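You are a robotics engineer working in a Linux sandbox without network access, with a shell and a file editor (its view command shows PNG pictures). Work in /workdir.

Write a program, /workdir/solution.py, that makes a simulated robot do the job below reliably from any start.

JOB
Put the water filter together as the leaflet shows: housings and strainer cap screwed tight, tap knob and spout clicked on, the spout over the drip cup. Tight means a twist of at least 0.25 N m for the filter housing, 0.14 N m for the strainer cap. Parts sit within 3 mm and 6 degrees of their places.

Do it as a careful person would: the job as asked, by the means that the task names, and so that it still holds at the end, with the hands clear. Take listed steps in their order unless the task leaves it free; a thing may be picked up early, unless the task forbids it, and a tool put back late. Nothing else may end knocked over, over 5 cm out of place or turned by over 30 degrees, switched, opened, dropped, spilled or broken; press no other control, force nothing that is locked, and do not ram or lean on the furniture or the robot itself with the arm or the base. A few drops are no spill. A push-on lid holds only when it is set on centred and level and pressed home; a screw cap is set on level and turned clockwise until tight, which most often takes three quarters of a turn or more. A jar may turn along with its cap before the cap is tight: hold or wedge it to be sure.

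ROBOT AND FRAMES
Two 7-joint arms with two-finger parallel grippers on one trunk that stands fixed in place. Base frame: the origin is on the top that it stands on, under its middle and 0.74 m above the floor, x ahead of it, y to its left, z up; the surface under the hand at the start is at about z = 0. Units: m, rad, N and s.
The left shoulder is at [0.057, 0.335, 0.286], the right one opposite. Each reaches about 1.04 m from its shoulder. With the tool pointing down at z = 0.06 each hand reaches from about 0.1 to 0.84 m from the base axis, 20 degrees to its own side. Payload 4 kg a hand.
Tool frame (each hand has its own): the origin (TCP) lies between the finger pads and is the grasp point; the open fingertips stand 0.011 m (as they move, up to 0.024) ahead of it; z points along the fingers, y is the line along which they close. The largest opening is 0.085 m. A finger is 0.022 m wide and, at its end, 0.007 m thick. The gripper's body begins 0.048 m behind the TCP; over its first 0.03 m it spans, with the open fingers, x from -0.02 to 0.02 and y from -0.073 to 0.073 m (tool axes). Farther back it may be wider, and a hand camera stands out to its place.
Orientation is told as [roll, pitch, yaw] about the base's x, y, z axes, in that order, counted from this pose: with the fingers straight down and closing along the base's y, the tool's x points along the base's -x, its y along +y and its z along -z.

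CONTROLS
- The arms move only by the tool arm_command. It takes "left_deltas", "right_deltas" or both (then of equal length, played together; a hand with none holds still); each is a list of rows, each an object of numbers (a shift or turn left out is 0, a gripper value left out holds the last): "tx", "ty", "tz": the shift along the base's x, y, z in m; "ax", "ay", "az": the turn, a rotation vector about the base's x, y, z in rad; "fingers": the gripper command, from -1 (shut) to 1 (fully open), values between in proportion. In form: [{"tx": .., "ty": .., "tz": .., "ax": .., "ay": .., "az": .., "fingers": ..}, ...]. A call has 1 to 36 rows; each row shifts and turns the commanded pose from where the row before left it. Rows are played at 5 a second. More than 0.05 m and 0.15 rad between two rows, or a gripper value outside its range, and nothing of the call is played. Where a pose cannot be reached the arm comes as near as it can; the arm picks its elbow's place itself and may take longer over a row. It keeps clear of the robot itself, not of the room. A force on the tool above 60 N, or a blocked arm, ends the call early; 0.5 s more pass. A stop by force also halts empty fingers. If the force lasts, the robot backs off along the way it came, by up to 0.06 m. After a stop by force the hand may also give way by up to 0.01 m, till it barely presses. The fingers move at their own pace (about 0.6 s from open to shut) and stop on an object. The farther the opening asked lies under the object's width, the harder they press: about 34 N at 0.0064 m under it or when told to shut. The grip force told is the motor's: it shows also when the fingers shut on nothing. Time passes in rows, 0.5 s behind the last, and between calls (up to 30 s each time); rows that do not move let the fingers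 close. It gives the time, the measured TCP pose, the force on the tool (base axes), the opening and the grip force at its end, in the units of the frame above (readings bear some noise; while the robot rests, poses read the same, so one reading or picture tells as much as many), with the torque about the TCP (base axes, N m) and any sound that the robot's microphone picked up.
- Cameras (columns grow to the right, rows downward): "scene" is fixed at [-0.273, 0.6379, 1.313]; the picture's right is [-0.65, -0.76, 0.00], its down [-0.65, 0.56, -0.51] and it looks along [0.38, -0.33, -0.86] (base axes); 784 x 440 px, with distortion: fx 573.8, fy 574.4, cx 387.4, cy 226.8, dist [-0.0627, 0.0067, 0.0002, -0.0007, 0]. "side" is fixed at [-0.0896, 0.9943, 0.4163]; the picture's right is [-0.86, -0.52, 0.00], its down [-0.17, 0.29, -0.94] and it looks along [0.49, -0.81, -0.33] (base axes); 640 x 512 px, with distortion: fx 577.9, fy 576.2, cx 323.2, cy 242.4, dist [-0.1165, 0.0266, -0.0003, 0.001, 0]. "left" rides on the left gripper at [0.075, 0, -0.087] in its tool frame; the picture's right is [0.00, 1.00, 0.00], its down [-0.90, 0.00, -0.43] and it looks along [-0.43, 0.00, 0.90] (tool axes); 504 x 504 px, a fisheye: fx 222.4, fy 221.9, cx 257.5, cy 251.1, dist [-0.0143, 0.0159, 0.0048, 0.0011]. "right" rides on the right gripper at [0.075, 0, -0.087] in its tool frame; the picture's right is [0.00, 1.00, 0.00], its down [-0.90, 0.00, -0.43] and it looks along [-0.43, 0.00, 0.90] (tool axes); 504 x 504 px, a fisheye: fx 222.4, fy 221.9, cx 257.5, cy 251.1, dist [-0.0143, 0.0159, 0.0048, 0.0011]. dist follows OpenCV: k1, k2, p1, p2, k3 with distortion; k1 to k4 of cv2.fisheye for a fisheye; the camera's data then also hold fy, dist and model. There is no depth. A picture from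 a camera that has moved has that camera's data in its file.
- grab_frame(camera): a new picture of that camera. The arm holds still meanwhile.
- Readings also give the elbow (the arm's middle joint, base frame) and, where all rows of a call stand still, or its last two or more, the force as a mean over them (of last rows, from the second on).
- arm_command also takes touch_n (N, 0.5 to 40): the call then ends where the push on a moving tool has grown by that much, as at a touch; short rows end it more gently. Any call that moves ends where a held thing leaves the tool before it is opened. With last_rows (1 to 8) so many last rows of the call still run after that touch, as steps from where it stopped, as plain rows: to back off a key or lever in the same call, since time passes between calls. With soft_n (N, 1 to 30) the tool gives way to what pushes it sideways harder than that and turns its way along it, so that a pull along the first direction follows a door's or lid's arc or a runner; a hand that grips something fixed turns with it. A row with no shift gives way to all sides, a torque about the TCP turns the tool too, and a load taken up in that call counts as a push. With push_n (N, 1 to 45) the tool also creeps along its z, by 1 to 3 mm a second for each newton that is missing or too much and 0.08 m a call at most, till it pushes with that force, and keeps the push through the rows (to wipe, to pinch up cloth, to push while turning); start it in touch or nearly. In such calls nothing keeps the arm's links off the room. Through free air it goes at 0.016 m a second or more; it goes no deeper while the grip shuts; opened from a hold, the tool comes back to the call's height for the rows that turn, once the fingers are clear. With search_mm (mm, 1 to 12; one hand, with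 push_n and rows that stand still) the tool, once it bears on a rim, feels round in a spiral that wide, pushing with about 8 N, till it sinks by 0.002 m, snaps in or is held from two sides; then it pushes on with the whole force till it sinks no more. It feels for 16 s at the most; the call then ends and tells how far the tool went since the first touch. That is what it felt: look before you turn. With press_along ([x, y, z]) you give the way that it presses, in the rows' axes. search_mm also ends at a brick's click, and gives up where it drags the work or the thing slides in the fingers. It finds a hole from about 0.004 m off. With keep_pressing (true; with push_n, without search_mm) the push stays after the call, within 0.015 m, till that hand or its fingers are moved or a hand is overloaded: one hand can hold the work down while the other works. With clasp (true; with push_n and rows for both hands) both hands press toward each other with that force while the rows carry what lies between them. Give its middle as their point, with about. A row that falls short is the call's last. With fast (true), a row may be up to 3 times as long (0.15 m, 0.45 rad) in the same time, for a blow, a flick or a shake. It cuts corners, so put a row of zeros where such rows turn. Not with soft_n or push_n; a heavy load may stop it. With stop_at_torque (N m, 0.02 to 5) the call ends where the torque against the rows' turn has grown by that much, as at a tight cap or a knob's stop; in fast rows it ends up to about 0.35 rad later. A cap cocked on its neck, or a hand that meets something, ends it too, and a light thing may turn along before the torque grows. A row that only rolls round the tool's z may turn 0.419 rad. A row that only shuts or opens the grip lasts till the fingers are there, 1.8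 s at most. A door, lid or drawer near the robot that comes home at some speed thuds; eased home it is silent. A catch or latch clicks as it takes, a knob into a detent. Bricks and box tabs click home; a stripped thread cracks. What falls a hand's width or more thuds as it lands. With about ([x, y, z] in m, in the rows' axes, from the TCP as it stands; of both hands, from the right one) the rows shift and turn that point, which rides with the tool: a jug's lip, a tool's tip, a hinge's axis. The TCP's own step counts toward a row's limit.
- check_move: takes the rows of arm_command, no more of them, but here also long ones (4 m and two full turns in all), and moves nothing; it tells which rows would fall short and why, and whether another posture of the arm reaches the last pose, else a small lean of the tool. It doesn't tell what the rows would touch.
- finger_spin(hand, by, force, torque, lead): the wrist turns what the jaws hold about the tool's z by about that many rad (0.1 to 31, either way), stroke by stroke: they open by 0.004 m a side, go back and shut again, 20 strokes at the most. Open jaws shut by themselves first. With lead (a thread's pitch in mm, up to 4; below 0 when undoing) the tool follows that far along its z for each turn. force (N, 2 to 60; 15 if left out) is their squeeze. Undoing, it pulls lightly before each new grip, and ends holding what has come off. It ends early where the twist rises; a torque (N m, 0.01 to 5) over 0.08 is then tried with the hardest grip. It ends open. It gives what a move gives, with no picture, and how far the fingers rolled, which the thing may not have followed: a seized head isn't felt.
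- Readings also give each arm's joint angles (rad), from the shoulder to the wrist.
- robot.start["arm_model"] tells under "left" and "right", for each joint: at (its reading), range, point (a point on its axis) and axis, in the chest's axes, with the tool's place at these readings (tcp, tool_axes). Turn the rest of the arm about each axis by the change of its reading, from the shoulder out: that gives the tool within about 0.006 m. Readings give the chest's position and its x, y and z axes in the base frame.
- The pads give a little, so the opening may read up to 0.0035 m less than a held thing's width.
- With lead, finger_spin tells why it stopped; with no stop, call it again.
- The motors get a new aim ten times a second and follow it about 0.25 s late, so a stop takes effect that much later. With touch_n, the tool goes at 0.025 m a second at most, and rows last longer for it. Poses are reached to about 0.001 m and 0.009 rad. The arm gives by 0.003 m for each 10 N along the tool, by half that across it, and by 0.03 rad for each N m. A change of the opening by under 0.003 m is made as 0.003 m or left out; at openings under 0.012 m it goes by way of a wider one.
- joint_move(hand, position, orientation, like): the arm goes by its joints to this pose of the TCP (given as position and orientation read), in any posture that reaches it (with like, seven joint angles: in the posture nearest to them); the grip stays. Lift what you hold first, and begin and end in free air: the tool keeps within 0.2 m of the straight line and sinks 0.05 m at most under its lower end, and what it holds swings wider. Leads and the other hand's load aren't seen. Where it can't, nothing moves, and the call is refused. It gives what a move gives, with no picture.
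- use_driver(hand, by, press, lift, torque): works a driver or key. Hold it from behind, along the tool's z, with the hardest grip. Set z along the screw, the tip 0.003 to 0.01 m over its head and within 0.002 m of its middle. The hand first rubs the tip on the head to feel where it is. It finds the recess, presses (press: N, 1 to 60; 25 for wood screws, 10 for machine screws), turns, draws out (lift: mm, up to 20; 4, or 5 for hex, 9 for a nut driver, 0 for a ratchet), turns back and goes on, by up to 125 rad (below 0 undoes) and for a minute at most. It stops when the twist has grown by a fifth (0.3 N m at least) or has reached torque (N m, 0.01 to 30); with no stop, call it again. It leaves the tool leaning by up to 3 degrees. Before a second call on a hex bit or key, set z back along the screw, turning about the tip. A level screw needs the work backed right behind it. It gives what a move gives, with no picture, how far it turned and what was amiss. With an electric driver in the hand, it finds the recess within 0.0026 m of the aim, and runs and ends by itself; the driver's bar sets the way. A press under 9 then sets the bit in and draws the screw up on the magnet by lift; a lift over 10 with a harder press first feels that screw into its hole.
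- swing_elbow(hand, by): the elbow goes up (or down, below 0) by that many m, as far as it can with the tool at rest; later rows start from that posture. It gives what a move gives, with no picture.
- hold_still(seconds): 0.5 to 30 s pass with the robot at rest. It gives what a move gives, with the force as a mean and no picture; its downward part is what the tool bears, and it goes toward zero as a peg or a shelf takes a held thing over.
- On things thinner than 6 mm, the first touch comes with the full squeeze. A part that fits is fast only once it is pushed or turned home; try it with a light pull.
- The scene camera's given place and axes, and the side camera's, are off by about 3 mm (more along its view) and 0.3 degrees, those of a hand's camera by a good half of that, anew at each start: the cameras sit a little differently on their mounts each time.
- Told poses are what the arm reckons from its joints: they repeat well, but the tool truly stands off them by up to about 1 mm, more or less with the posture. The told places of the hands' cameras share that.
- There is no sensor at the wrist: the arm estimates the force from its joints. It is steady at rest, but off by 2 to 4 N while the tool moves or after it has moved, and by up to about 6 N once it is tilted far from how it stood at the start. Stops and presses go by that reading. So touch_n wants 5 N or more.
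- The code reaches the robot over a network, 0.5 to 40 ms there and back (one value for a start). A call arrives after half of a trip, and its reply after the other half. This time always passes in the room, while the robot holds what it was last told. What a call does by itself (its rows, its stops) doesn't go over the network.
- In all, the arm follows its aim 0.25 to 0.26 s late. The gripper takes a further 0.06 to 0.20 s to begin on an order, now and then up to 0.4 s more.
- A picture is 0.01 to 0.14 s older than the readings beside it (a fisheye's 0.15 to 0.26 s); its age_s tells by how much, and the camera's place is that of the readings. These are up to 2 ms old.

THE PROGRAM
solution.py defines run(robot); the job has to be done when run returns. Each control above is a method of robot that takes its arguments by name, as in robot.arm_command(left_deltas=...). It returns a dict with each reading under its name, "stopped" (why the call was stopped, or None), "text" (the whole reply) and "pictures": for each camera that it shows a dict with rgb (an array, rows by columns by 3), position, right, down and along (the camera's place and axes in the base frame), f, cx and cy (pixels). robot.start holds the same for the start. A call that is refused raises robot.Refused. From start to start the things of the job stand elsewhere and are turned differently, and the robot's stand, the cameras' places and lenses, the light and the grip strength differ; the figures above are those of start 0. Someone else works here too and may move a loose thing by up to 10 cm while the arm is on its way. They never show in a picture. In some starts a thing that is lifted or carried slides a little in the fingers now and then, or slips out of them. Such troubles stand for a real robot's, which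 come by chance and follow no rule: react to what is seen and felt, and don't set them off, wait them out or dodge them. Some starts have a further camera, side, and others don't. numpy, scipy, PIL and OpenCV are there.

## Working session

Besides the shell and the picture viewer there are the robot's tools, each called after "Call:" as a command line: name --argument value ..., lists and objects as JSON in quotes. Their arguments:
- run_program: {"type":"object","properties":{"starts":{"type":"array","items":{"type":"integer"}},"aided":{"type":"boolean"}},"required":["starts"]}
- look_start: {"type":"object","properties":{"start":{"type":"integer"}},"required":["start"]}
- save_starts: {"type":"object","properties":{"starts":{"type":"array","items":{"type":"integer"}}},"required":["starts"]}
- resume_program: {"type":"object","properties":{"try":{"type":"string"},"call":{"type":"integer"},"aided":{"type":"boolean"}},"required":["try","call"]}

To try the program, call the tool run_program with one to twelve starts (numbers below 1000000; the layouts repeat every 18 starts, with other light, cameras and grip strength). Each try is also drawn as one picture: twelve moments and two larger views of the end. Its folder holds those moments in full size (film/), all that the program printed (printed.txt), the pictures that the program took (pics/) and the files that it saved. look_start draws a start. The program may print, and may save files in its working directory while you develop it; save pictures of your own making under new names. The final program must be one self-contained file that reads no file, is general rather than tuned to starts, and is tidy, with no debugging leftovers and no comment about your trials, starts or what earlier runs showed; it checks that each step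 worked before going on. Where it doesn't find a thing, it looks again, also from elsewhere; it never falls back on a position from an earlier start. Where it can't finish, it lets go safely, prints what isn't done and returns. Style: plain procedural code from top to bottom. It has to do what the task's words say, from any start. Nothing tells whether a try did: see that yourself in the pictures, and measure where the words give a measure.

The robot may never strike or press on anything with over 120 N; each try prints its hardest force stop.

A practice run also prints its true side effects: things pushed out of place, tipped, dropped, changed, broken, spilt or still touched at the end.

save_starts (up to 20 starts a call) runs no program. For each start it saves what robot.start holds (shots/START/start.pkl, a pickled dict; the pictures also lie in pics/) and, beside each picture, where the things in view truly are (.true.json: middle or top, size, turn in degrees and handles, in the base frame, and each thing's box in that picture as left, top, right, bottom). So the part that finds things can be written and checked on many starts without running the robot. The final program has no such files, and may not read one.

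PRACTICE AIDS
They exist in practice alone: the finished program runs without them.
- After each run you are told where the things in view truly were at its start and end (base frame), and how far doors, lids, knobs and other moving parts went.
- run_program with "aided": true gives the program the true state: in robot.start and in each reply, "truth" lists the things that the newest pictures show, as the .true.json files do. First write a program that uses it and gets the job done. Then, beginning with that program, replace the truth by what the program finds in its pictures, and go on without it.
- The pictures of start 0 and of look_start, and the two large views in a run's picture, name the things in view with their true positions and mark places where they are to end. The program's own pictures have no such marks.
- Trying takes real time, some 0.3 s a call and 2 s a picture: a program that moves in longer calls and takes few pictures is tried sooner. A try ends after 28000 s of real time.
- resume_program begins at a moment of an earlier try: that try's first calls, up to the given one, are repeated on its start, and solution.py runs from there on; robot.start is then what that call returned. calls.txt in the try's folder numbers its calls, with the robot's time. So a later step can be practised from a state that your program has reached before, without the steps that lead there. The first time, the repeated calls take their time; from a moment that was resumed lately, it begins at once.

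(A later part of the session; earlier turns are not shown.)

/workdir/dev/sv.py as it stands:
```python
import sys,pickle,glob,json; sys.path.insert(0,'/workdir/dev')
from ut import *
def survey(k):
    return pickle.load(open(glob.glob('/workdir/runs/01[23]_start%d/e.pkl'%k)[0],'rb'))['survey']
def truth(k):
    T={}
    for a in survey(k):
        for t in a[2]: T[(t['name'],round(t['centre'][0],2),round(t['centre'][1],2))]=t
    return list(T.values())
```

```bash
cd /workdir; cat src/g_plan.py src/h_look.py
```

```text
# ---------------------------------------------------------------- choosing grips

def grips_of(kind):
    """The ways to hold a part: tool poses in its frame, the width between the pads, and how poor each hold is."""
    spec, grips = KINDS[kind], []
    if kind == 'ring':
        for side, roll, pitch, depth in itertools.product((1, -1), np.arange(-3, 4) * .14, (0, .14, -.14), (.003, .0018)):
            T = backed(pose((0, side * .025, 0), spin(X, roll) @ spin(Y, pitch) @ DOWN), tip(.006) - depth)
            grips.append((T, .007, 2 * abs(roll) + 4 * abs(pitch) + 1.2 * (depth < .002)))
    else:
        balls = np.vstack([finger_balls(spec['opening']), hand_balls(spec['opening'])])
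        tilts = np.radians([0] + [way * tilt for tilt in (10, 20, 30, 38, 46, 55, 72, 90) for way in (1, -1)])
        depths = (-.004, .001, .006) if spec['opening'] < .04 else (.005, .011)
        places = [(low, high, across, z) for low, high, across in spec['holds'] for z in np.arange(high - .003, low + .007, -.005)]
        for (low, high, across, place), tilt, depth in itertools.product(places, tilts, depths):
            for yaw in [0] if kind != 'spout' else circle(2 if across < .015 else 4):
                T = backed(pose(place * Z, spin(Z, yaw) @ spin(Y, tilt) @ DOWN), tip(across) - depth)
                x, _, z = carry(np.linalg.inv(T), np.outer(np.arange(low + .0005, high, .001), Z)).T
                contact = .001 * ((np.abs(x) < .0105) & (z < tip(across) - .0005)).sum()
                if contact > .006 and (gap(carry(T, balls[:, :3]), spec['solids']) > balls[:, 3]).all():
                    grips.append((T, across, 2 * max(0, 1 - contact / .018) + .5 * (kind == 'spout') * (yaw < 3 or across > .015)))
        if kind in ('housing', 'cap', 'knob', 'cup'):
            grips += [(FLIP @ T, across, poor) for T, across, poor in grips if -.9 < T[2, 2] < -.1]
    return [np.array(column) for column in zip(*grips)]


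def unfitness(kind, grips):
    """How badly each grip serves for fitting the part.

    What clicks on needs a straight push, and a long part that the camera sees end on may swing unnoticed.
    """
    if kind in CLICKS:
        return 7 * (1 + grips[:, 2, 2])
    sight = np.arccos(np.abs(unit(carry(grips, [CAMERA])[:, 0])[:, 2]))
    return 8 * np.maximum(0, 1 - sight / .42) * (KINDS[kind]['half'] > .04)


def turns_of(kind, count=36):
    """The turns that leave a part looking the same."""
    turns = pose(R=spin(Z, circle(1 if kind == 'spout' else count)))
    return np.vstack([turns, FLIP @ turns]) if 'either_way' in KINDS[kind] else turns


def over(T):
    """The pose at the height of travel from which the tool comes to T: down first, then along its fingers."""
    near = backed(T, NEAR)
    return raised(near, np.maximum(0, HIGH - backed(near, -.024)[..., 2, 3]))


def lift_of(kind, T):
    """How far a part at this pose is raised to come to the height of travel."""
    return max(.04, HIGH - bottom(kind, T))


def rate(hand, thing, tools, lift, opening=None, margin=1.):
    """How awkward it is to grip or let go of the part with the tool at each of these poses; inf where it cannot be done.

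    margin scales the room that is asked for: plans get all of it, so that they survive small corrections.
    """
    spec, flat = KINDS[thing['kind']], tools.reshape(-1, 4, 4)
    shut = opening or (.006 if thing['kind'] == 'ring' else spec['holds'][0][2])
    opening = opening or spec['opening']
    pads = np.vstack([finger_balls(opening), finger_balls(shut)[:4], finger_balls(shut)[13:17]])
    balls = np.vstack([pads, hand_balls(opening)])
    solids = room(thing) + arm_solids(other(hand), PARK)
    index = np.flatnonzero(flat[:, 2, 2] < -.5)
    T = flat[index]
    path = np.array([T, backed(T, .02), backed(T, NEAR), over(T), raised(T, .3 * lift), raised(T, lift)])
    q, slack = inverse(hand, path)
    good = (slack.min(0) > .04 * margin) & (np.abs(q - q[0])[..., 4:].max((0, 2)) < 1)
    tight = np.ones((2, len(T)))
    for step in q:
        room_left = clearance(hand, step[good], balls, solids)
        tight[:, good] = np.minimum(tight[:, good], [room_left[:, :len(pads)].min(1), room_left[:, len(pads):].min(1)])
        good &= (tight[0] > .0015 * margin - .0012 * (thing['kind'] == 'ring')) & (tight[1] > .004 * margin)
    cost = .8 * np.arccos(np.clip(-T[:, 2, 2], -1, 1)) + .06 * np.abs(q[0, :, 6])
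    for weight, amount, enough in ((1.2, tight[0], .006), (1.5, tight[1], .02), (1, slack.min(0), .3), (.7, np.abs(q[..., 5]).min(0), .45)):
        cost += weight * np.maximum(0, 1 - amount / enough)
    for failed_hand, failed in W['failed']:
        cost += 2 * ((failed_hand == hand) & (apart(T, failed) < .03) & ((T[:, :3, :3] * failed[:3, :3]).sum((1, 2)) > 2.8))
    costs = np.full(len(flat), np.inf)
    costs[index[good]] = cost[good]
    return costs.reshape(tools.shape[:-2])


def rate_site(hand, thing, T, grips, margin=1.):
    """For each grip, the cost and the tool's pose at the best turn of the part, when it is at T."""
    tools = (T @ turns_of(thing['kind']))[None] @ grips[:, None]
    costs = rate(hand, thing, tools, lift_of(thing['kind'], T), margin=margin)
    return costs.min(1), tools[np.arange(len(grips)), costs.argmin(1)]


def on_base(seat):
    """A pose on the base, which is taken to stand level."""
    T = W['base']['pose']
    return pose((T @ seat)[:3, 3], spin(Z, np.arctan2(T[1, 0], T[0, 0])) @ seat[:3, :3])


def free_spots(thing, lying, count):
    """Poses in which a part can be put down on its way: on the bare table, or for an upright spout loosely in its socket."""
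    spec = KINDS[thing['kind']]
    if thing['kind'] == 'spout' and not lying:
        spots = [on_base(pose((*SPOUT_SOCKET, .0375), spin(Z, yaw))) for yaw in circle(12)]
        others = solids_of([t for t in W['things'] if t is not thing and t is not W['base']])
        return [T for T in spots if gap(core(dict(thing, pose=T)), others).min() > .02]
    x, y = np.meshgrid(np.arange(.12, W['table'][1, 0] - .1, .02), np.arange(W['table'][0, 1] + .15, W['table'][1, 1] - .07, .02))
    places = np.stack([x, y, np.full_like(x, .005)], -1).reshape(-1, 3)
    solids = TRUNK + solids_of([t for t in W['things'] if t is not thing])
    reach = np.abs([np.linalg.norm((places - W['arm'][hand]['shoulder'])[:, :2], axis=1) - .46 for hand in HANDS])
    merit = gap(places, solids, .08) - (.2 * np.maximum(0, reach - .18) + .02 * reach).sum(0)
    stances = [pose(spec['half'] * Z)] if not lying else pose(spec['radius'] * Z, spin(Z, circle(6)) @ spin(Y, np.pi / 2))
    if thing['kind'] == 'spout':
        stances = stances_of('spout')[1][::8] @ pose((.02, 0, -.07))
    spots = []
    for _ in range(count):
        place = places[merit.argmax()] * (1, 1, 0)
        merit[np.linalg.norm(places - place, axis=1) < .1] = -9
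        spots += [shifted(stance, place) for stance in stances]
    return [T for T in spots if gap(core(dict(thing, pose=T)) * (1, 1, 0) + .005 * Z, solids).min() > spec['radius'] + .02]


def can_shift(thing, way, solids):
    """Whether a part can go this way from where it rests without running into anything."""
    room_left = gap(core(thing) + np.linspace(0, 1, 9)[:, None, None] * way, solids).min(1)
    return room_left.min() > min(room_left[0], KINDS[thing['kind']]['radius']) - .004


def plan_move(thing, goal):
    """The cost, hand, tool pose and width for picking a part up, and the spot to put it down on first, if it needs one."""
    kind = thing['kind']
    grips, widths, poor = grips_of(kind)
    poor = np.array([poor + .25 * (hand != W['hand']) for hand in HANDS])

    def rated(T):
        return [np.array(column) for column in zip(*[rate_site(hand, thing, T, grips) for hand in HANDS])]

    picks, tools = rated(thing['pose'])
    if not np.isfinite(picks.min()) or not can_shift(thing, .12 * Z, screens(thing)):
        return None
    ends = rated(raised(goal, LET_GO.get(kind, 0)))[0] + unfitness(kind, grips)
    spots, first = [None], np.zeros(ends.shape, int)
    for lying in (False, True)[:1 + (kind != 'ring')]:
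        if (poor + picks + ends).min() < 3.5 + 2.5 * lying:
            break
        for spot in free_spots(thing, lying, 3 if lying else 5):
            there = rated(spot)[0]
            by_spot = there + (poor + there + ends).min() + .5
            first[by_spot < ends], ends = len(spots), np.minimum(ends, by_spot)
            spots.append(spot)
    cost = poor + picks + ends
    best = np.unravel_index(cost.argmin(), cost.shape)
    return (cost[best], HANDS[best[0]], tools[best], widths[best[1]], spots[first[best]]) if np.isfinite(cost[best]) else None


def nudges(thing):
    """The ways to push or roll a part: where the fingertips start, their stroke, how far the part goes, and whether it rolls."""
    spec, T = KINDS[thing['kind']], thing['pose']
    centre, radius, axis = T[:3, 3], spec['radius'], unit(T[:3, 2] * (1, 1, 0))
    ways, behind, low = spin(Z, circle(12)) @ X, radius, bottom(thing['kind'], T) + min(.006, spec['half'])
    if thing['kind'] == 'spout':
        centre = centre + .037 * T[:3, 2]
    elif abs(T[2, 2]) < .7:
        ways, behind = (axis, -axis), spec['half']
        for way, count in itertools.product(np.outer((.7, -.7), radius * np.cross(Z, axis)), (1, 2)):
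            yield centre + (radius + .003) * Z - (count - 1) * way, 2 * count * way, count * way, True
    for way, length in itertools.product(ways, (.02, .04)):
        yield np.r_[centre[:2], low] - (behind + .015) * way, (length + .006) * way, length * way, False


def plan_nudge(thing):
    """The hand, its pose, its stroke and whether that rolls the part, to bring it to where fingers fit around it; or None."""
    leans = [np.eye(3)] + [turn(lean * axis) for lean in (.3, .55, .8) for axis in spin(Z, circle(12)) @ X]
    tips = backed(pose(R=np.vstack([lean @ spin(Z, circle(24)) @ DOWN for lean in leans])), tip(0))
    tips = raised(tips, -carry(tips, finger_balls(0)[:, :3])[..., 2].min(1))
    grips, options = grips_of(thing['kind'])[0], []
    for start, stroke, way, rolling in nudges(thing):
        moved, tools = dict(thing, pose=shifted(thing['pose'], way)), shifted(tips, start)
        if within(moved, W['table']) and can_shift(thing, way, room(thing)):
            gripping = min(rate_site(hand, thing, moved['pose'], grips)[0].min() for hand in HANDS)
            for hand in HANDS:
                # A copy is rated at the start, so that the part itself counts as being in the way there.
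                cost = np.max([rate(hand, part, shifted(tools, share * stroke), .04, .001)
                               for part, share in ((dict(thing), 0), (thing, .5), (thing, 1))], 0)
                cost += min(gripping, 9) - 20 * gap(core(moved), screens(thing) + TRUNK + walls()).min()
                options.append((cost.min(), hand, tools[cost.argmin()], stroke, rolling))
    cost, *plan = min(options, key=lambda option: option[0], default=[np.inf])
    return plan if np.isfinite(cost) else None


def plan_twist(thing, grip, opening, strokes):
    """The hand, first tool pose and length of stroke for turning clockwise over a part on the base, or None.

    The hand leans only where it cannot reach upright.
    """
    for leans in ([0], [.2, -.2], [.4, -.4]):
        options = []
        for hand, lean in itertools.product(HANDS, leans):
            tools = thing['pose'] @ pose(R=spin(Z, -circle(72))) @ raised(grip @ pose(R=spin(Y, lean)), .009 * abs(lean))
            cost = rate(hand, thing, tools, .04, opening)
            for stroke in strokes:
                worst = np.max([np.roll(cost, -i) for i in range(stroke // 5 + 1)], 0)
                options.append((worst.min() + 200 / stroke + .5 * (hand != W['hand']), hand, tools[worst.argmin()], np.radians(stroke)))
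        cost, *plan = min(options, key=lambda option: option[0])
        if np.isfinite(cost):
            return plan
    return None


# ---------------------------------------------------------------- keeping track of things

# Places and headings of the left hand for looking over the table; the right hand mirrors them.
LOOKOUTS = [[(.35, .15, .33, -1.57), (.24, .08, .33, -2.6), (.5, .1, .35, 0),
             (.48, .38, .35, .3), (.33, .4, .33, 1.57), (.16, .46, .42, 2.9)],
            [(.3, .42, .33, 2.2), (.45, .4, .33, 1), (.42, .25, .33, -.5), (.3, .02, .33, -1.2), (.2, .15, .33, -2.9)]]
# The plainest parts are sought first, so that the others are not mistaken for them.
SEARCH_ORDER = ('carbon cartridge', 'mineral cartridge', 'knob', 'ring', 'cap', 'spout',
                'sediment cartridge', 'housing', 'cup', 'strainer')


def lookouts(hand, tour):
    side = W['arm'][hand]['side']
    return [pose((x, side * y, z), spin(Z, np.pi + side * heading) @ DOWN) for x, y, z, heading in LOOKOUTS[tour]]


def look_around(hand, place):
    """Pictures of one place from three sides, taken by turning the hand about its own axis as near to it as is safe."""
    shoulder = W['arm'][hand]['shoulder'] * (1, 1, 0)
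    balls = np.vstack([finger_balls(OPEN), hand_balls(OPEN), *load_balls(hand)])
    for inward, height in itertools.product((0, .06, .12, .18), (.2, .26, .33)):
        out = (place + inward * unit((.25, -.1, 0) - place)) * (1, 1, 0) - shoulder
        q = inverse(hand, pose(shoulder + unit(out) * np.clip(np.linalg.norm(out), .27, .6) + height * Z, DOWN))[0]
        goals = np.array([np.r_[q[:6], roll * np.sign(joints(hand)[6] + 1e-6)] for roll in (2.1, 0, -2.1)])
        if clearance(hand, goals, balls, room(load(hand))).min() > .02:
            return [look(hand) for goal in goals if park(other(hand)) and travel_by_joints(hand, goal)]
    return []


def forget(things):
    W['things'] = [thing for thing in W['things'] if not any(thing is gone for gone in things)]


def loose_parts():
    return [thing for thing in W['things'] if thing['kind'] in SEARCH_ORDER and 'seat' not in thing and 'held' not in thing]


def missing(kind):
    return sum(step[0] == kind for step in STEPS) - len(things_of(kind))


def move_base(T):
    W['base']['pose'] = T
    for thing in W['things']:
        if 'seat' in thing:
            thing['pose'] = T @ thing['seat']


def find_base(scan):
    found = find_large('base', scan, circle(120))
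    if found and 'base' not in W:
        W['base'] = found[0]
        W['things'] += found
        calibrate(W['base'], STANDING, scan['views'], scan['screens'])
    elif found:
        move_base(found[0]['pose'])
    return bool(found)


def sits(thing, views):
    """Whether the pictures show a part on its seat and the right way up, as far as they can show it."""
    if 'fast' in thing and (thing['kind'] not in CLICKS or thing.get('heard')):
        return True
    seen, others, views = dict(thing), screens(thing), views_near(views, middle(thing))
    if thing['kind'] == 'strainer':
        return np.median(light_in_neck(views) or [1]) > .52
    views = [view for view in views if in_sight(thing, view, others) > .3]
    if not views:
        return True
    share = fit(seen, views, (.002, .002, .001, .005, .005, .005), others) / KINDS[thing['kind']]['sure']
    flipped = 'mouth' in KINDS[thing['kind']] and right_way_round(seen, views, others) < 0
    return share > (.6 if thing['kind'] == 'spout' else .7) and apart(seen['pose'], thing['pose']) < .005 and not flipped


def check_seats(views):
    """Forgets the parts that are no longer on their seats."""
    forget([thing for thing in W['things'] if 'seat' in thing and not sits(thing, views)])


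def survey(views=()):
    """Finds everything afresh, and looks from other places and right up to the edges if something stays unseen."""
    views = list(views)
    for tour, margin in enumerate((.025, -.005)):
        for hand in (W['hand'], other(W['hand'])):
            if width(hand) > .02:
                play(hand, fingers(0))
            views += [look(hand) for T in lookouts(hand, tour) if travel(hand, T)]
            W['hand'] = hand
        if not things_of('leaflet'):
            W['things'] += find_large('leaflet', make_scan(views, (.3, -.5), (.9, .4)), np.arange(-.3, .31, .03))
            W['table'] = find_table(make_scan(views, (-.22, -1), (.86, .86)))
        scan = make_scan(views, W['table'][0] + margin, W['table'][1] - margin)
        if not find_base(scan):
            continue
        forget(things_of('tray'))
        scan['maps'].clear()
        W['things'] += find_large('tray', scan, circle(120)[:60], 2)
        check_seats(views)
        for thing in loose_parts():
            settle(thing, views_near(views, middle(thing)), screens(thing))
            if thing['match'] < KINDS[thing['kind']]['sure']:
                forget([thing])
        for share in (1, .7):
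            for kind in SEARCH_ORDER:
                find_parts(kind, scan, missing(kind), share)
        for ring in things_of('ring'):
            note_rails(ring)
        if not any(missing(kind) for kind in SEARCH_ORDER):
            break


def note_rails(ring):
    """A ring that lies raised on a tray rests on two rails."""
    for tray in things_of('tray'):
        if covers(tray, ring['pose'][:3, 3]) and ring['pose'][2, 3] > .012:
            forget([rails for rails in things_of('rails') if apart(rails['pose'], ring['pose']) < .04])
            W['things'].append(dict(kind='rails', pose=pose((*ring['pose'][:2, 3], 0), tray['pose'][:3, :3])))


def find_again(thing):
    """Seeks a part that is no longer where it was: nearby first, then all over the table."""
    forget([thing])
    place = middle(thing)
    low, high = np.maximum(place[:2] - .19, W['table'][0] + .025), np.minimum(place[:2] + .19, W['table'][1] - .025)
    W['hand'] = min(HANDS, key=lambda hand: np.linalg.norm(place - W['arm'][hand]['shoulder']) + .1 * (hand != W['hand']))
    views = look_around(W['hand'], place)
    if len(views) < 2 or not find_parts(thing['kind'], make_scan(views, low, high), 1, 1):
        survey(views)


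def follow_base(view, around, least=.42):
    """Fits the base to a picture, most closely around one place on it; False if it is not where it was."""
    base = dict(kind='base', pose=on_base(np.eye(4)))
    base['pose'][2, 3], others = 0, screens(W['base'])
    if fit(base, [view], (.01, .01, .0007, .003, .003, .05), others, (7, 5, 3, 2, 2), pose(around)) < least:
        return in_sight(base, view, others) < .12
    move_base(base['pose'])
    return True


def find_base_again(hand):
    views = []
    for T in sorted(lookouts(hand, 0), key=lambda T: apart(T, W['base']['pose']))[:4]:
        views += [look(hand)] if travel(hand, T) else []
    centre = W['base']['pose'][:2, 3]
    return find_base(make_scan(views, centre - .35, centre + .35))


def follow_parts(view, target):
    """Fits the loose parts around the target to a picture, and gives the first that is not where it was.

    A part that was missed here before and then found again from several sides is taken on trust.
    """
    for thing in sorted(loose_parts(), key=lambda thing: apart(thing['pose'], target['pose'])):
        others, seen = screens(thing), dict(thing)
        if thing is target or (apart(thing['pose'], target['pose']) < .16 and in_sight(thing, view, others) > .7):
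            settle(seen, [view], others, (7, 5, 3, 2, 2))
            share = seen['match'] / KINDS[thing['kind']]['sure']
            if share > (.6 if thing is target else .9):
                thing.update(seen)
                if thing['kind'] == 'ring':
                    note_rails(thing)
            elif (share < .3 or thing is target) and not doubts(thing):
                return thing
    return None


def look_from_side(thing, hand):
    """The free hand's picture of the held part, taken across the pads as nearly as there is room for, in a list."""
    free, place = other(hand), middle(thing)
    R = np.array([spin(Z, heading) @ spin(Y, lean) @ spin(Z, roll) @ DOWN
                  for heading, lean, roll in itertools.product(circle(24), (1.3, 1.1, .9), circle(4))])
    T = pose(place - R @ (CAMERA + .26 * Z), R)
    goals, slack = inverse(free, T)
    holder = arm_solids(hand, joints(hand)) + arm_solids(hand, inverse(hand, raised(tool(hand), -.12))[0])
    space = clearance(free, goals, np.vstack([finger_balls(OPEN), hand_balls(OPEN)]), room() + holder).min(1)
    cameras = carry(T, [CAMERA])[:, 0]
    cost = np.abs(goals - joints(free)).max(1) - 4 * np.abs(R[:, :, 2] @ tool(hand)[:3, 1]) - 20 * space
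    usable = [i for i in np.argsort(cost) if slack[i] > .1 and space[i] > .02
              and unhidden(place[None], cameras[i], screens(thing) + TRUNK).all()]
    return [look(free)] if any(travel_by_joints(free, goals[i]) for i in usable[:3]) else []


def follow_load(thing, hand, views):
    """Fits the held part to pictures, and tells whether they show it as it was gripped.

    It may have slid down or swung between the pads, but that has to show clearly.
    """
    T, kind = tool(hand), thing['kind']
    pads, others, sure = backed(T, -.015), screens(thing), KINDS[kind]['sure']
    turns = {'ring': (.1, .05, .05), 'spout': (.03, .03, .05)}.get(kind, (.004, .03, .004))
    thing['pose'] = T @ thing['gripped']
    gripped, shown = core(thing), sum(in_sight(thing, view, others) for view in views) + .01
    options = [(max(.5 * sure, match(thing, views, others)), thing['pose'])]
    downs = unit(-np.array([T[2, :3], thing['gripped'][:3, :3] @ thing['taken from'][2, :3]]) * (1, 0, 1))
    slides = [0 * Z] + [length * down for down in downs[:1 + (downs[0] @ downs[1] < .95)] for length in (.006, .011, .016)]
    for slide, angle in itertools.product(slides, (0, .15, -.15, .35, -.35)):
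        slid = dict(thing, pose=shifted(thing['pose'], T[:3, :3] @ slide))
        seen = dict(thing, pose=pads @ pose(R=spin(X if kind == 'ring' else Y, angle)) @ np.linalg.inv(pads) @ slid['pose'])
        share = fit(seen, views, (.001, .001, .001, *turns), others, (7, 5, 3, 2, 2), pads)
        # A pose gains nothing by hiding the edges that do not match.
        share -= max(0, share - .4 * sure) * max(0, 1 - sum(in_sight(seen, view, others) for view in views) / shown)
        moved = np.linalg.norm(core(seen) - core(slid), axis=1).max()
        options.append((share - (.1 * slide.any() + .3 * moved / (moved + .008)) / len(views) ** 2, seen['pose']))
        if len(options) == 2 and len(views) == 1 and options[1][0] > .9 * sure:
            break
    share, thing['pose'] = max(options, key=lambda option: option[0])
    thing['held'] = np.linalg.inv(T) @ thing['pose']
    return share > .6 * sure and np.linalg.norm(core(thing) - gripped, axis=1).max() < .007


def calibrate_hand(hand):
    """Looks at the base from all round, once for each hand, which shows exactly where its camera sits."""
    if hand in W['calibrated']:
        return
    views, base, before = look_around(hand, W['base']['pose'][:3, 3]), dict(W['base']), dict(W['mount'])
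    calibrate(base, (.02, .02, .0003, .005, .005, .1), views, screens(W['base']))
    if len(views) == 3 and match(base, views, screens(W['base'])) > .3:
        W['calibrated'].add(hand)
    else:
        W['mount'] = before
```

```bash
cd /workdir; cat dev/z_debug.py; cat dev/ev.sh dev/lg.sh dev/ed.py; cat dev/off.py
```

```text
# ================================================================ development only
import os, pickle, re, resource, time, traceback
np.set_printoptions(precision=1, suppress=True, linewidth=200)
_START = int(re.search(r'start(\d+)', os.getcwd()).group(1)) if 'start' in os.getcwd() else -1
_LOG = open('log.txt', 'w')
_D = dict(depth=0, truth=[], n=0, looks=[])
_NAME = {'sealing ring': 'ring', 'filter housing': 'housing', 'mesh strainer': 'strainer', 'strainer cap': 'cap', 'tap knob': 'knob',
         'drip cup': 'cup', 'water filter base': 'base', 'water filter leaflet': 'leaflet'}


def _log(*a):
    _LOG.write('%6.1f %s%s\n' % (W['now']['time'], ' ' * _D['depth'], ' '.join(str(x) for x in a)))
    _LOG.flush()


def _centre(thing):
    T = thing['pose']
    if thing['kind'] == 'base':
        return carry(T, [(0, 0, .029)])[0]
    if thing['kind'] == 'spout':
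        return carry(T, [(-.037, 0, .068)])[0]
    return T[:3, 3]


def _err(thing):
    c = _centre(thing)
    same = [t for t in _D['truth'] if _NAME.get(t['name'], t['name']) == thing['kind']]
    tilt = np.degrees(np.arccos(np.clip(abs(thing['pose'][2, 2]), 0, 1)))
    if not same:
        return '%s@%s tilt %.0f' % (thing['kind'][:4], c * 1000, tilt)
    t = min(same, key=lambda t: np.linalg.norm(c - t['centre']))
    s = '%s@%s err %s tilt %.1f/%s' % (thing['kind'][:4], np.round(c * 1000), (c - t['centre']) * 1000, tilt, t['tilt'])
    if thing['kind'] == 'base':
        s += ' yaw %.1f/%s' % (np.degrees(np.arctan2(thing['pose'][1, 0], thing['pose'][0, 0])), t['yaw'])
    return s


def _short(x):
    if isinstance(x, dict) and 'kind' in x:
        return x['kind'][:4]
    if isinstance(x, dict):
        return 'view'
    if isinstance(x, np.ndarray) and x.shape == (4, 4):
        return '<%s %.0fdeg>' % (np.round(x[:3, 3] * 1000, 1), np.degrees(np.arccos(min(1, abs(x[2, 2])))))
    if isinstance(x, (tuple, list)):
        return '(' + ','.join(_short(y) for y in x[:6]) + ')'
    if isinstance(x, (float, np.floating)):
        return '%.4g' % x
    return str(x)


def _wrap(name, after=None, enter=True):
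    inner = globals()[name]

    def outer(*a, **k):
        if enter:
            _log('>' + name, *[_short(x) for x in a])
        _D['depth'] += 1
        t0 = time.process_time()
        try:
            r = inner(*a, **k)
        finally:
            _D['depth'] -= 1
        if name == 'find_parts' and not a[2]:
            return r
        _log('<' + name, _short(r), after(r, *a) if after else '', '[cpu %.1f]' % (time.process_time() - t0) if time.process_time() - t0 > 1 else '')
        return r
    globals()[name] = outer


_call = call


def call(control, **arguments):
    _D['n'] += 1
    if W['now']['time'] > _ONLY.get('limit', 2000):
        raise TimeoutError('sim time limit')
    try:
        r = _call(control, **arguments)
    except Exception as e:
        _log('#%d' % _D['n'], control, 'REFUSED', e)
        raise
    hand = arguments.get('hand') or ('left' if 'left_deltas' in arguments else 'right')
    now = W['now']
    if control != 'hold_still':
        rows = arguments.get(hand + '_deltas', [])
        extra = {k: v for k, v in arguments.items() if k not in ('hand', 'position', 'orientation', 'like', hand + '_deltas')}
        tot = np.array([sum(row.get(k, 0) for row in rows) for k in ('tx', 'ty', 'tz', 'ax', 'ay', 'az')]) * (1000, 1000, 1000, 57.3, 57.3, 57.3)
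        _log('#%d' % _D['n'], control[:5], hand[0], '%dx%s' % (len(rows), tot) if rows else '', extra or '', '->', np.array(now[hand + '_position']) * 1000,
             'F', np.array(now[hand + '_ft_force']), 'Tz %.2f' % now[hand + '_torque'][2], 'w %.1f' % (1000 * width(hand)),
             'STOP: ' + str(now['stopped']) if now['stopped'] else '', 'HEARD ' + str(now['heard']) if 'heard' in now else '')
    return r


def look(hand):
    call('hold_still', seconds=.5)
    reply = W['robot'].grab_frame(camera=hand)
    _D['n'] += 1
    _D['truth'] = reply.get('truth', [])
    picture = reply['pictures'][hand]
    view = make_view(picture, hand, W['now'])
    view['n'] = len(_D['looks'])
    _log('#%d' % _D['n'], 'LOOK', view['n'], hand[0])
    _D['looks'].append(0)
    state = {k: v for k, v in W.items() if k not in ('robot', 'now')}
    os.makedirs('looks', exist_ok=True)
    pickle.dump((dict(picture, rgb=cv2.imencode('.png', picture['rgb'], [cv2.IMWRITE_PNG_COMPRESSION, 1])[1]), hand,
                 {k: v for k, v in W['now'].items() if k not in ('truth', 'pictures', 'text')}, state, _D['truth']),
                open('looks/%03d.pkl' % view['n'], 'wb'))
    return view


_fit = fit


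def fit(*a, **k):
    _D['match'] = _fit(*a, **k)
    return _D['match']


def _things(r, *a):
    return '\n' + '\n'.join('          %s m%.2f' % (_err(t), t.get('match', 0)) for t in W['things'] if t['kind'] not in ('rails', 'ghost')) + '\n table %s' % (W['table'].ravel() * 1000)


_wrap('survey', _things)
_wrap('follow_base', lambda r, *a: _err(W['base']) + ' m%.2f' % _D['match'], False)
_wrap('follow_parts', lambda r, view, t: _err(t) + ' m%.2f' % t.get('match', 0), False)
_wrap('follow_load', lambda r, t, *a: _err(t) + ' m%.2f' % _D['match'], False)
_wrap('sits', lambda r, t, *a: _err(t) + ' m%.2f' % _D['match'], False)
_wrap('calibrate_hand', lambda r, h: '%s %s %s' % (h in W['calibrated'], W['mount'][h][:3, 3] * 1000, turn_between(np.eye(3), W['mount'][h][:3, :3]) * 1000))
_wrap('plan_move', None, False)
_wrap('route', None, False)
_wrap('plan_nudge', None, False)
_wrap('find_parts', lambda r, *a: ' | '.join(_err(t) + ' m%.2f' % t.get('match', 0) for t in r), False)
_wrap('screw', lambda r, t: 'turns %s' % t.get('turns'))
for _name in ('advance', 'finish', 'nudge', 'pick', 'put', 'put_aside', 'set_down', 'find_again', 'find_base_again', 'press_ring', 'check_seats', 'height_of_top', 'click_home', 'let_go', 'centre_ring', 'look_from_side'):
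    _wrap(_name)

_RNG = np.random.default_rng(_START + _ONLY.get('seed', 0))
_D['drops'], _D['when'] = {}, None


def _drop(moment):
    thing = load(W['hand'])
    if thing and _D['when'] == moment:
        _D['when'] = None
        _log('FORCED DROP', moment, thing['kind'])
        play(W['hand'], fingers(KINDS[thing['kind']]['opening'] + .01))
        play(W['hand'], [{}] * 2 + fingers(0))


_pick, _swing, _look = pick, swing, look


def pick(thing, hand, T, across):
    kind, fake = thing['kind'], np.eye(4)
    if kind == 'ring' and 'dips' in _ONLY:
        _D['k'] = _D.get('k', _START) + 1
        W['dip'], W['inject'] = _ONLY['dips'][_D['k'] % len(_ONLY['dips'])], spin(Z, _RNG.uniform(0, 7)) @ X * _ONLY.get('inject', 0)
        _log('VARIANT', W['dip'], *(W['inject'][:2] * 1000).round(2))
    if _ONLY.get('slide', {}).get(kind, 0) > _D.get('slid', 0):
        pads = pose((0, 0, .015))
        s, a = _RNG.uniform(.004, .014), _RNG.uniform(-.17, .17)
        fake = pads @ pose((0, 0, -s), spin(Y, a)) @ np.linalg.inv(pads)
        _log('FAKE SLIDE %.1f mm %.1f deg' % (1000 * s, np.degrees(a)))
    r = _pick(thing, hand, T @ fake, across)
    if r and fake[2, 3]:
        _D['slid'] = _D.get('slid', 0) + 1
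        thing['true grip'] = thing['held']
        thing['held'] = thing['gripped'] = fake @ thing['held']
    if r and _D['drops'].get(kind, 0) < _ONLY.get('drop', {}).get(kind, 0) and not _D.get('owed') == kind:
        _D['drops'][kind] = _D['drops'].get(kind, 0) + 1
        _D['when'] = _RNG.choice(['lift', 'swing', 'look'])
        _drop('lift')
    return r


def swing(hand, goal):
    if load(hand) and _D['when'] == 'swing' and hand == W['hand']:
        _swing(hand, joints(hand) + _RNG.uniform(.3, .8) * (goal - joints(hand)))
        _drop('swing')
        return False
    return _swing(hand, goal)


def look(hand):
    _drop('look')
    return _look(hand)


if _ONLY.get('ghost'):
    KINDS['ghost'] = dict(solids=[*[post(*s, DECK, .147, .027) for s in SOCKETS], post(*NECK, DECK, .073, .018), post(*TAP, DECK, .061, .016),
                                  post(*CUP_RING, DECK, .06, .024)])
    _assemble = assemble

    def assemble():
        W['things'].append(dict(kind='ghost', seat=np.eye(4), fast=True, pose=W['base']['pose'], step=-1))
        _assemble()


_run = run


def run(robot):
    if _START in _ONLY or 'steps' in _ONLY:
        _left = steps_left
        globals()['steps_left'] = lambda: [step for step in _left() if step in _ONLY.get(_START, _ONLY.get('steps'))]
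    try:
        _run(robot)
    except TimeoutError:
        print('debug time limit')
    except Exception:
        _log(traceback.format_exc())
        print(traceback.format_exc()[-600:])
    print('sim %.0f s, cpu %.0f s, %d MB, %d calls' % (W['now']['time'], time.process_time(), resource.getrusage(resource.RUSAGE_SELF).ru_maxrss / 1024, _D['n']))
#!/bin/bash
# ev.sh RUN : notable events
grep -v "advance\|calibrate_hand\|<route (\|LOOK" runs/$1/log.txt | grep "left the\|<pick False\|>put_aside\|>find_again\|>find_base_again\|<plan_nudge\|REFUSED\|<set_down False\|<screw False\|>survey\|<follow_parts [a-z]\|<put False\|<route None\|<find_parts (.*@\|<press_ring False\|<click_home False\|sits False\|follow_base False\|FORCED\|Traceback" | awk '$1>100' | sed 's/  */ /g; s/arm_c //; s/joint_move REFUSED/REFUSED/' | cut -c1-${W:-150}
#!/bin/bash
# lg.sh RUN [from] [to] : compact log
grep -v "joint .*Tz [-0-9.]* w [-0-9.]*  $\|<route (\|LOOK" runs/$1/log.txt | awk -v a=${2:-0} -v b=${3:-99999} '/^ *[0-9]+\.[0-9] /{t=$1} t>=a && t<=b' | sed 's/ 1x\[0. 0. 0. 0. 0. 0.\]/ grip/; s/STOP: stopped in row \([0-9]*\) ([a-z]* hand): /STOP\1 /; s/the force on the tool changed.*/touch/; s/the torque grew.*/torque/; s/  */ /g; s/arm_c //' | cut -c1-${W:-190}
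def sub(p,a,b,n=1):
    s=open('/workdir/src/'+p).read(); assert s.count(a)>=1,(p,a); assert n==0 or s.count(a)==n,(p,a,s.count(a)); open('/workdir/src/'+p,'w').write(s.replace(a,b))
def redef(p,name,text):
    import re
    s=open('/workdir/src/'+p).read(); a=s.index('def %s('%name); m=re.search(r'\n\n\n(?=\S)',s[a:]); b=a+m.start() if m else len(s.rstrip())
    open('/workdir/src/'+p,'w').write(s[:a]+text.strip('\n')+s[b:])
import sys,pickle,time; sys.path.insert(0,'/workdir/dev')
from sv import survey as load_survey, truth, save, grid
import glob
for f in sorted(glob.glob('/workdir/src/[a-y]_*.py')): exec(compile(open(f).read(),f,'exec'))
NAME={'sealing ring':'ring','filter housing':'housing','mesh strainer':'strainer','strainer cap':'cap','tap knob':'knob','drip cup':'cup','water filter base':'base','water filter leaflet':'leaflet','cartridge tray':'tray','spout tray':'tray'}
def true_pose(t):
    kind=NAME.get(t['name'],t['name']); c=np.array(t['centre']); y=np.radians(t['yaw'])
    if kind=='base': T=pose((*c[:2],0),spin(Z,y))
    elif kind=='tray': T=pose((*c[:2],0),spin(Z,y+np.pi/2))
    elif kind=='leaflet': T=pose((*c[:2],0),spin(Z,y+np.pi/2))@pose((-.0965,0,0))
    elif kind=='spout': T=pose((*c[:2],.004),spin(Z,y+np.pi/2))@pose((.040,0,0),spin(Y,-.035))
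    elif t['tilt']>60: T=pose(c,spin(Z,y)@spin(Y,np.pi/2))
    else: T=pose(c)
    return dict(kind=kind,pose=T)
def setup(k):
    W.clear(); load_arms(pickle.load(open('/workdir/shots/%d/start.pkl'%k,'rb'))); W['mount']={h:np.eye(4) for h in HANDS}
def views_of(k):
    return [make_view(p,HANDS[i//6],r) for i,(p,r,_) in enumerate(load_survey(k))]
def rgb_of(v,dim=True):
    im=v['image'][...,:3].astype(float); m=1-v['image'][...,3:]/255
    if dim: im=im*(1-.5*m)+m*np.array([60,0,60])
    return np.clip(im,0,255).astype(np.uint8)
def overlay(v,things,zoom=2,at=None,size=60,others=(),dim=True):
    im=rgb_of(v,dim); o=np.zeros(2)
    if at is not None:
        c=project(v,np.array(at,float)); o=np.round(c)-size; im=cv2.warpAffine(im,np.array([[1,0,-o[0]],[0,1,-o[1]]],float),(2*size,2*size))
    im=cv2.resize(im,None,fx=zoom,fy=zoom,interpolation=cv2.INTER_CUBIC)
    for t in things:
        P,out,px,off,cl=edges(t,v,2,others)
        for uv,c in zip((project(v,P)-o+.5)*zoom-.5,cl):
            cv2.circle(im,(int(uv[0]*16),int(uv[1]*16)),16,(255,255,0) if c>.4 else (255,0,255),-1,16,4)
    return im

def load_look(run,n,restore=True):
    pic,hand,rd,state,tr=pickle.load(open('/workdir/runs/%s/looks/%03d.pkl'%(run,n),'rb'))
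    pic['rgb']=cv2.imdecode(pic['rgb'],1)
    if restore: W.clear(); W.update(state); W['now']=rd
    v=make_view(pic,hand,rd); v['truth']=tr; v['now']=rd; v['state']=state; return v
def n_looks(run): return len(glob.glob('/workdir/runs/%s/looks/*.pkl'%run))
```

```bash
cd /workdir; W=170 dev/ev.sh 026_start42; echo; W=170 dev/lg.sh 026_start42 150 215
```

```text
 164.4 >find_again ring
 195.2 <find_parts (ring) ring@[ 250. -416. 13.] err [-0.8 -0.1 -2.5] tilt 0.3/0 m0.92 
 195.2 <pick False [cpu 1.8]
 235.7 #98 r 5x[ 0. 0.4 24.1 -0.1 0.1 -0. ] {'touch_n': 12} -> [239.9 230. 51. ] F [-0.4 -1.5 -0.9] Tz -0.17 w 0.0 STOP: stopped in row 4 (right hand): the held thing lef
 238.4 <put False 
 238.4 >put_aside ring right
 258.4 >survey (view,view,view)
 328.5 <find_parts (ring) ring@[244. 262. 15.] err [-0.1 -0.6 -0.3] tilt 0.3/0 m0.87 [cpu 1.4]
 365.0 >find_again ring
 395.2 <find_parts (ring) ring@[ 251. -415. 15.] err [-0.3 -0.5 -0.4] tilt 0.0/0 m0.73 
 395.2 <pick False [cpu 1.4]
 421.0 >find_again ring
 449.7 <find_parts (ring) ring@[251. 171. 15.] err [1.2 0.5 0.4] tilt 0.2/0 m0.91 
 449.7 <pick False [cpu 1.2]
 508.0 #240 l 1x[ 0.1 0.7 20.7 0.3 0. 0.1] -> [ 414.3 -199.7 91.6] F [ 0.5 -0.4 0.2] Tz -0.06 w 48.5 STOP: stopped in row 1 (left hand): the held thing left the tool; the
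 515.4 <press_ring False 
 516.4 >find_again ring
 545.5 <find_parts (ring) ring@[ 413. -204. 41.] err [ 0.1 -0.9 2.4] tilt 1.1/0 m0.74 
 613.3 #293 r 6x[ -0. -0.2 -22. 0.3 0.1 -0.1] {'touch_n': 7} -> [ 328.8 -175.2 90.6] F [ 0.1 1. -1. ] Tz -0.03 w 0.0 STOP: stopped in row 6 (right hand): the held thing l
 620.4 <put False 
 620.4 >put_aside ring right
 643.5 >survey (view,view,view)
 708.9 <find_parts (ring) ring@[ 349. -193. 52.] err [ 0.3 -1.3 0.6] tilt 27.3/27 m0.84 [cpu 2.7]
 737.7 >find_again ring
 767.6 >survey (view,view,view)

 150.2 <follow_parts None ring@[ 251. -414. 14.] err [ 1. 0.6 -0.5] tilt 0.0/0 m0.86 
 154.4 #57 l 18x[ 0.4 1.2 -89.8 -0.1 -0. 0.3] {'touch_n': 7} -> [ 249. -369.1 82.8] F [ 0.9 -0.2 1.4] Tz 0.13 w 14.9 
 155.4 <follow_parts None ring@[ 250. -415. 14.] err [ 0.4 0.2 -0.5] tilt 0.0/0 m0.84 
 156.3 #60 l 1x[-1.6 -0.8 -0.5 -0.1 0.1 2. ] -> [ 247.2 -370.2 81.5] F [-0.7 0.8 -0.1] Tz 0.01 w 14.9 
 158.9 #61 l 10x[ 1.2 -13.8 -46.6 -0.1 0.1 0.1] {'touch_n': 7} -> [ 248.1 -383.7 35.6] F [0.7 0.2 0.5] Tz 0.11 w 14.9 
 160.0 #62 l grip -> [ 248.5 -384.1 35.7] F [ 1. -0.7 -0.3] Tz -0.07 w 0.0 
 160.9 #63 l grip -> [ 248.5 -384.1 35.7] F [ 1.1 -0.7 -0.2] Tz -0.06 w 14.9 
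 162.3 #64 l 4x[-0.2 5.5 19.2 0. 0. 0. ] {'touch_n': 12} -> [ 248.3 -378.6 54.8] F [0.8 0.5 0.1] Tz 0.01 w 14.9 
 163.2 #65 l 2x[-0.2 8.3 29. -0. 0.1 -0. ] -> [ 248.1 -370.8 83.7] F [-0.3 -0.8 -0.8] Tz -0.08 w 14.9 
 164.4 #66 l 3x[-0. 0.5 89.4 0.1 0.1 -0.1] -> [ 248.8 -369. 172.6] F [ 1.2 1.1 -1.2] Tz -0.13 w 14.9 
 164.4 >find_again ring
 195.2 <find_parts (ring) ring@[ 250. -416. 13.] err [-0.8 -0.1 -2.5] tilt 0.3/0 m0.92 
 195.2 <find_again None 
 195.2 <pick False [cpu 1.8]
 195.2 <advance True [cpu 4.9]
 195.2 >advance 0
 195.2 <plan_move (2.203,right,<[253.2 141.9 33.9] 16deg>,0.007,None) 
 195.2 <plan_move (2.155,right,<[239.6 232.1 34.8] 16deg>,0.007,None) 
 195.2 <plan_move (3.534,left,<[ 249. -384.8 33.9] 16deg>,0.007,None) [cpu 2.0]
 195.2 VARIANT 0 -1.0 0.07
 195.2 >pick ring right <[239.6 232.1 34.8] 16deg> 0.007
 195.2 >calibrate_hand right
```

```bash
cd /workdir; W=170 dev/lg.sh 026_start42 345 422; echo ....;  W=170 dev/lg.sh 026_start42 720 740
```

```text
 349.6 #151 l grip -> [ 248.2 -372.7 172.8] F [ 0.5 2.4 -0.5] Tz 0.10 w 14.9 
 350.6 <follow_parts None ring@[ 252. -415. 16.] err [0.5 1.1 1.4] tilt 1.0/0 m0.87 
 354.9 #154 l 18x[ -0.5 1.2 -87.4 0.5 0.6 2. ] {'touch_n': 7} -> [ 247.9 -371. 84.7] F [1.4 0.1 2. ] Tz 0.29 w 14.9 
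 355.9 <follow_parts None ring@[ 252. -414. 16.] err [0.7 1.7 0.9] tilt 0.7/0 m0.81 
 356.8 #157 l 1x[-0.5 0.4 -0.3 -0.3 0.1 0.5] -> [ 247.8 -370.8 85.1] F [ 1.5 0.3 -0.2] Tz 0.11 w 14.9 
 359.5 #158 l 11x[ 0.9 -13.1 -48.4 -0.3 -0.4 -0. ] {'touch_n': 7} -> [ 248.4 -383.2 35.4] F [ 1.6 -0.7 0.3] Tz 0.04 w 14.9 
 360.4 #159 l grip -> [ 248.6 -383.2 36.5] F [ 0.9 -0.2 0.1] Tz -0.03 w 0.0 
 361.4 #160 l grip -> [ 248.6 -383.2 36.4] F [ 1. -0.1 -0.1] Tz -0.02 w 14.9 
 362.9 #161 l 5x[-0.5 5.3 19.3 0. 0. 0. ] {'touch_n': 12} -> [ 248.9 -378.5 56.4] F [ 0.7 0. -1. ] Tz -0.09 w 14.9 
 363.8 #162 l 1x[-1.6 8.5 28.2 0. 0. 0. ] -> [ 246.9 -369.9 84.2] F [-0.5 0.1 -0.3] Tz 0.10 w 14.9 
 365.0 #163 l 3x[ 0.4 -0.1 88.9 0. 0. 0. ] -> [ 246.9 -369.7 172.3] F [0.7 0.6 0.1] Tz -0.04 w 14.9 
 365.0 >find_again ring
 395.2 <find_parts (ring) ring@[ 251. -415. 15.] err [-0.3 -0.5 -0.4] tilt 0.0/0 m0.73 
 395.2 <find_again None 
 395.2 <pick False [cpu 1.4]
 395.2 <advance True [cpu 4.4]
 395.2 >advance 0
 395.2 <plan_move (1.37,right,<[250.7 143.7 37.3] 7deg>,0.007,None) [cpu 1.1]
 395.2 <plan_move (1.9,right,<[241.6 234.5 35.8] 8deg>,0.007,None) 
 395.2 <plan_move (2.507,left,<[ 261.5 -385.6 35. ] 16deg>,0.007,None) 
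 395.2 VARIANT 0 0.17 -0.99
 395.2 >pick ring right <[250.7 143.7 37.3] 7deg> 0.007
 395.2 >calibrate_hand right
 395.2 <calibrate_hand None True [ 1.1 0.3 -0.5] [1.2 1.4 0.3] 
 405.5 #177 r grip -> [250.6 137.7 173.9] F [-0.3 -0.4 -0.4] Tz -0.21 w 14.9 
 406.5 <follow_parts None ring@[250. 171. 16.] err [ 0.1 -1.1 0.6] tilt 0.9/0 m0.90 
 410.8 #180 r 18x[ -1.5 -0.7 -87.3 0.2 -0.6 -1.1] {'touch_n': 7} -> [249. 137. 87.4] F [-0.4 1.2 -1.3] Tz -0.14 w 14.9 
 411.9 <follow_parts None ring@[250. 171. 16.] err [ 0.2 -1.4 0.6] tilt 0.6/0 m0.83 
 412.7 #183 r 1x[-1.4 -1.2 -1.4 0.2 0.6 -3.9] -> [247.5 136.5 86.1] F [ 0.2 0.9 -0.1] Tz -0.11 w 14.9 
 415.3 #184 r 10x[ 0.4 6.4 -49.3 0.2 0.1 -0.2] {'touch_n': 7} -> [247.5 142.8 36.9] F [-0.3 0.2 -0.3] Tz 0.05 w 14.9 
 416.4 #185 r grip -> [247.6 142.8 37. ] F [-0.2 0. -0.2] Tz 0.06 w 0.0 
 417.6 #186 r grip -> [247.6 142.8 37. ] F [-0.3 0.4 -0.3] Tz 0.06 w 14.9 
 418.9 #187 r 4x[-0.1 -2.7 19.8 0. 0. 0. ] {'touch_n': 12} -> [247.5 139.3 56.7] F [-1.8 1.2 -1.6] Tz -0.05 w 14.9 
 419.8 #188 r 2x[-0.2 -3.3 29.8 0. 0. 0. ] -> [247.4 136.1 86.8] F [-0.2 0.4 -1.2] Tz -0.09 w 14.9 
 421.0 #189 r 3x[-0.1 -0.1 87. 0. 0. 0. ] -> [247.5 135.9 174.5] F [-1.7 0.3 -1.4] Tz -0.14 w 14.9 
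 421.0 >find_again ring
....
 726.4 #351 l grip -> [ 334.4 -204.6 174.1] F [0.3 0. 2.2] Tz 0.08 w 14.9 
 727.4 <follow_parts None ring@[ 350. -192. 51.] err [1.3 0.2 0.4] tilt 27.5/27 m0.76 
 729.9 #354 l 9x[ 0.8 2.5 -40.1 0.1 0.2 -2.7] -> [ 334.9 -201.4 133. ] F [0.1 0.5 2.3] Tz 0.05 w 14.9 
 732.4 #355 l 10x[ -3.3 0. -48.9 -0.1 0.1 -0.3] {'touch_n': 7} -> [ 332.6 -202. 83.8] F [-0.2 -1.3 2.8] Tz 0.10 w 14.9 
 733.5 #356 l grip -> [ 332.7 -201.8 84.6] F [-0.9 -0.3 1.1] Tz -0.11 w 0.0 
 734.5 #357 l grip -> [ 332.7 -201.9 84.7] F [-0.7 -0.2 1.3] Tz -0.11 w 14.9 
 735.8 #358 l 4x[ 1.5 -0.3 19.9 0. 0. 0. ] {'touch_n': 12} -> [ 333.8 -202. 104.4] F [-0.3 0. 0. ] Tz 0.27 w 14.9 
 736.8 #359 l 2x[ 2.7 -0.7 30.2 0. 0. 0. ] -> [ 336.7 -202.7 134.6] F [-0.1 -0.2 0.1] Tz 0.06 w 14.9 
 737.7 #360 l 2x[-0.2 -0. 39.3 0. 0. 0. ] -> [ 336.4 -203. 173.8] F [ 0.5 0. -0.5] Tz 0.06 w 14.9 
 737.7 >find_again ring
```

```bash
cd /workdir; cat > dev/t61.py <<'E'
import glob,re,sys
import numpy as np
rows=[]
for f in sorted(glob.glob('/workdir/runs/02[3-9]_*/log.txt')+glob.glob('/workdir/runs/03*/log.txt')):
    L=open(f).read().split('\n')
    for i,l in enumerate(L):
        if '>pick ring' in l:
            deg=int(re.search(r'(\d+)deg',l).group(1)); planned=re.search(r'<\[(.*?)\]',l).group(1).split()
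            j=i+1; fp=None; prev=None; res=None
            while j<len(L) and '<pick' not in L[j] and '>find_again' not in L[j]:
                if '<follow_parts' in L[j]: fp=L[j]
                m=re.search(r'1x\[0. 0. 0. 0. 0. 0.\].*-> \[(.*?)\].* w ([-\d.]+)',L[j])
                if m and fp and res is None and 'touch_n' in L[j-1]:
                    res=(float(m.group(1).split()[2]),float(m.group(2)))
                j+=1
            if res and fp:
                e=re.search(r'ring@\[(.*?)\] err \[(.*?)\] tilt ([\d.]+)/(\d+)',fp)
                if e: rows.append((f.split('/')[3],deg,res[0],res[1],e.group(1).split()[2],e.group(2),e.group(4)))
for r in rows:
    if r[3]<4 or '-v' in sys.argv: print(r)
print(len(rows),sum(r[3]<4 for r in rows))
import collections
a=np.array([(r[1],r[2],r[3]) for r in rows if float(r[4].rstrip('.'))<20])
for d in sorted(set(a[:,0])):
    s=a[a[:,0]==d]; print(d,len(s),'fails',(s[:,2]<4).sum(),'z ok',np.percentile(s[s[:,2]>4,1],[0,50,100]) if (s[:,2]>4).any() else '','w',np.percentile(s[:,2],[10,50,90]))
E
python dev/t61.py
```

```text
('023_start32', 6, 40.8, 0.0, '13.', ' 0.  -0.8  0.5', '14')
('024_start38', 0, 68.4, 0.0, '46.', ' 1.4 -1.4  7. ', '0')
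('024_start38', 0, 67.7, 0.0, '46.', '-1.1 -2.3  6.9', '0')
('024_start38', 0, 65.7, 0.0, '46.', ' 1.8 -0.7  6.7', '0')
('024_start38', 0, 66.4, 0.0, '46.', '-0.  -2.5  6.5', '0')
('024_start38', 0, 66.4, 0.0, '45.', ' 0.1 -2.2  6.4', '0')
('024_start38', 0, 65.9, 0.0, '45.', '-1.8 -1.6  6.2', '0')
('024_start38', 0, 65.8, 0.0, '45.', '-0.5 -1.9  6.1', '0')
('024_start38', 0, 65.4, 0.0, '45.', '1.6 0.5 5.9', '0')
('024_start38', 0, 64.8, 0.0, '45.', '-2.3 -1.5  5.7', '0')
('024_start38', 0, 66.4, 0.0, '45.', '-1.4 -1.4  5.6', '0')
('024_start38', 0, 65.6, 0.0, '44.', '1.  0.8 5.4', '0')
('024_start38', 0, 65.9, 0.0, '44.', '-1.8  0.5  5.3', '0')
('024_start38', 0, 65.1, 0.0, '44.', ' 2.  -0.6  5.1', '0')
('024_start38', 0, 65.2, 0.0, '44.', '0.3 0.6 4.9', '0')
('024_start38', 0, 65.0, 0.0, '44.', ' 1.1 -0.2  4.8', '0')
('024_start38', 0, 65.1, 0.0, '44.', '-2.   0.1  4.6', '0')
('024_start38', 0, 65.1, 0.0, '43.', '-1.7  0.1  4.5', '0')
('024_start38', 0, 64.9, 0.0, '43.', '-0.2  1.4  4.3', '0')
('024_start38', 0, 65.0, 0.0, '43.', '-0.5  1.1  4.1', '0')
('025_start45', 16, 35.8, 0.0, '15.', '-0.7  1.1 -0.4', '0')
('026_start42', 16, 35.7, 0.0, '14.', ' 0.4  0.2 -0.5', '0')
('026_start42', 15, 36.5, 0.0, '16.', '0.7 1.7 0.9', '0')
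('026_start42', 7, 37.0, 0.0, '16.', ' 0.2 -1.4  0.6', '0')
('026_start42', 4, 84.6, 0.0, '51.', '1.3 0.2 0.4', '27')
('026_start43', 8, 36.0, 0.0, '15.', ' 0.   0.1 -0.3', '0')
('026_start45', 16, 35.2, 0.0, '15.', '-0.8  1.  -0. ', '0')
('026_start45', 16, 34.6, 0.0, '15.', '-1.2  0.7 -0.4', '0')
193 28
1.0 2 fails 0 z ok [28.7  33.65 38.6 ] w [7.23 7.35 7.47]
5.0 1 fails 0 z ok [36.2 36.2 36.2] w [7.2 7.2 7.2]
6.0 6 fails 1 z ok [34.9 36.  36.4] w [3.6  7.2  7.35]
7.0 9 fails 1 z ok [34.  35.9 36.8] w [5.36 7.2  7.52]
8.0 61 fails 1 z ok [34.2 35.5 42.4] w [7.2 7.2 7.6]
9.0 1 fails 0 z ok [36.2 36.2 36.2] w [7.3 7.3 7.3]
11.0 1 fails 0 z ok [35.1 35.1 35.1] w [7.2 7.2 7.2]
14.0 4 fails 0 z ok [32.6 33.2 33.9] w [7.7  7.85 8.07]
15.0 13 fails 1 z ok [32.6 33.8 37.7] w [6.52 7.6  8.1 ]
16.0 48 fails 4 z ok [30.7  34.65 37.1 ] w [7.05 7.6  8.1 ]
17.0 8 fails 0 z ok [33.2  34.55 35.8 ] w [7.41 7.65 7.82]
18.0 1 fails 0 z ok [32.9 32.9 32.9] w [7.7 7.7 7.7]
23.0 1 fails 0 z ok [30.7 30.7 30.7] w [8.2 8.2 8.2]
24.0 1 fails 0 z ok [33.4 33.4 33.4] w [8.1 8.1 8.1]
25.0 1 fails 0 z ok [33.4 33.4 33.4] w [7.5 7.5 7.5]
```

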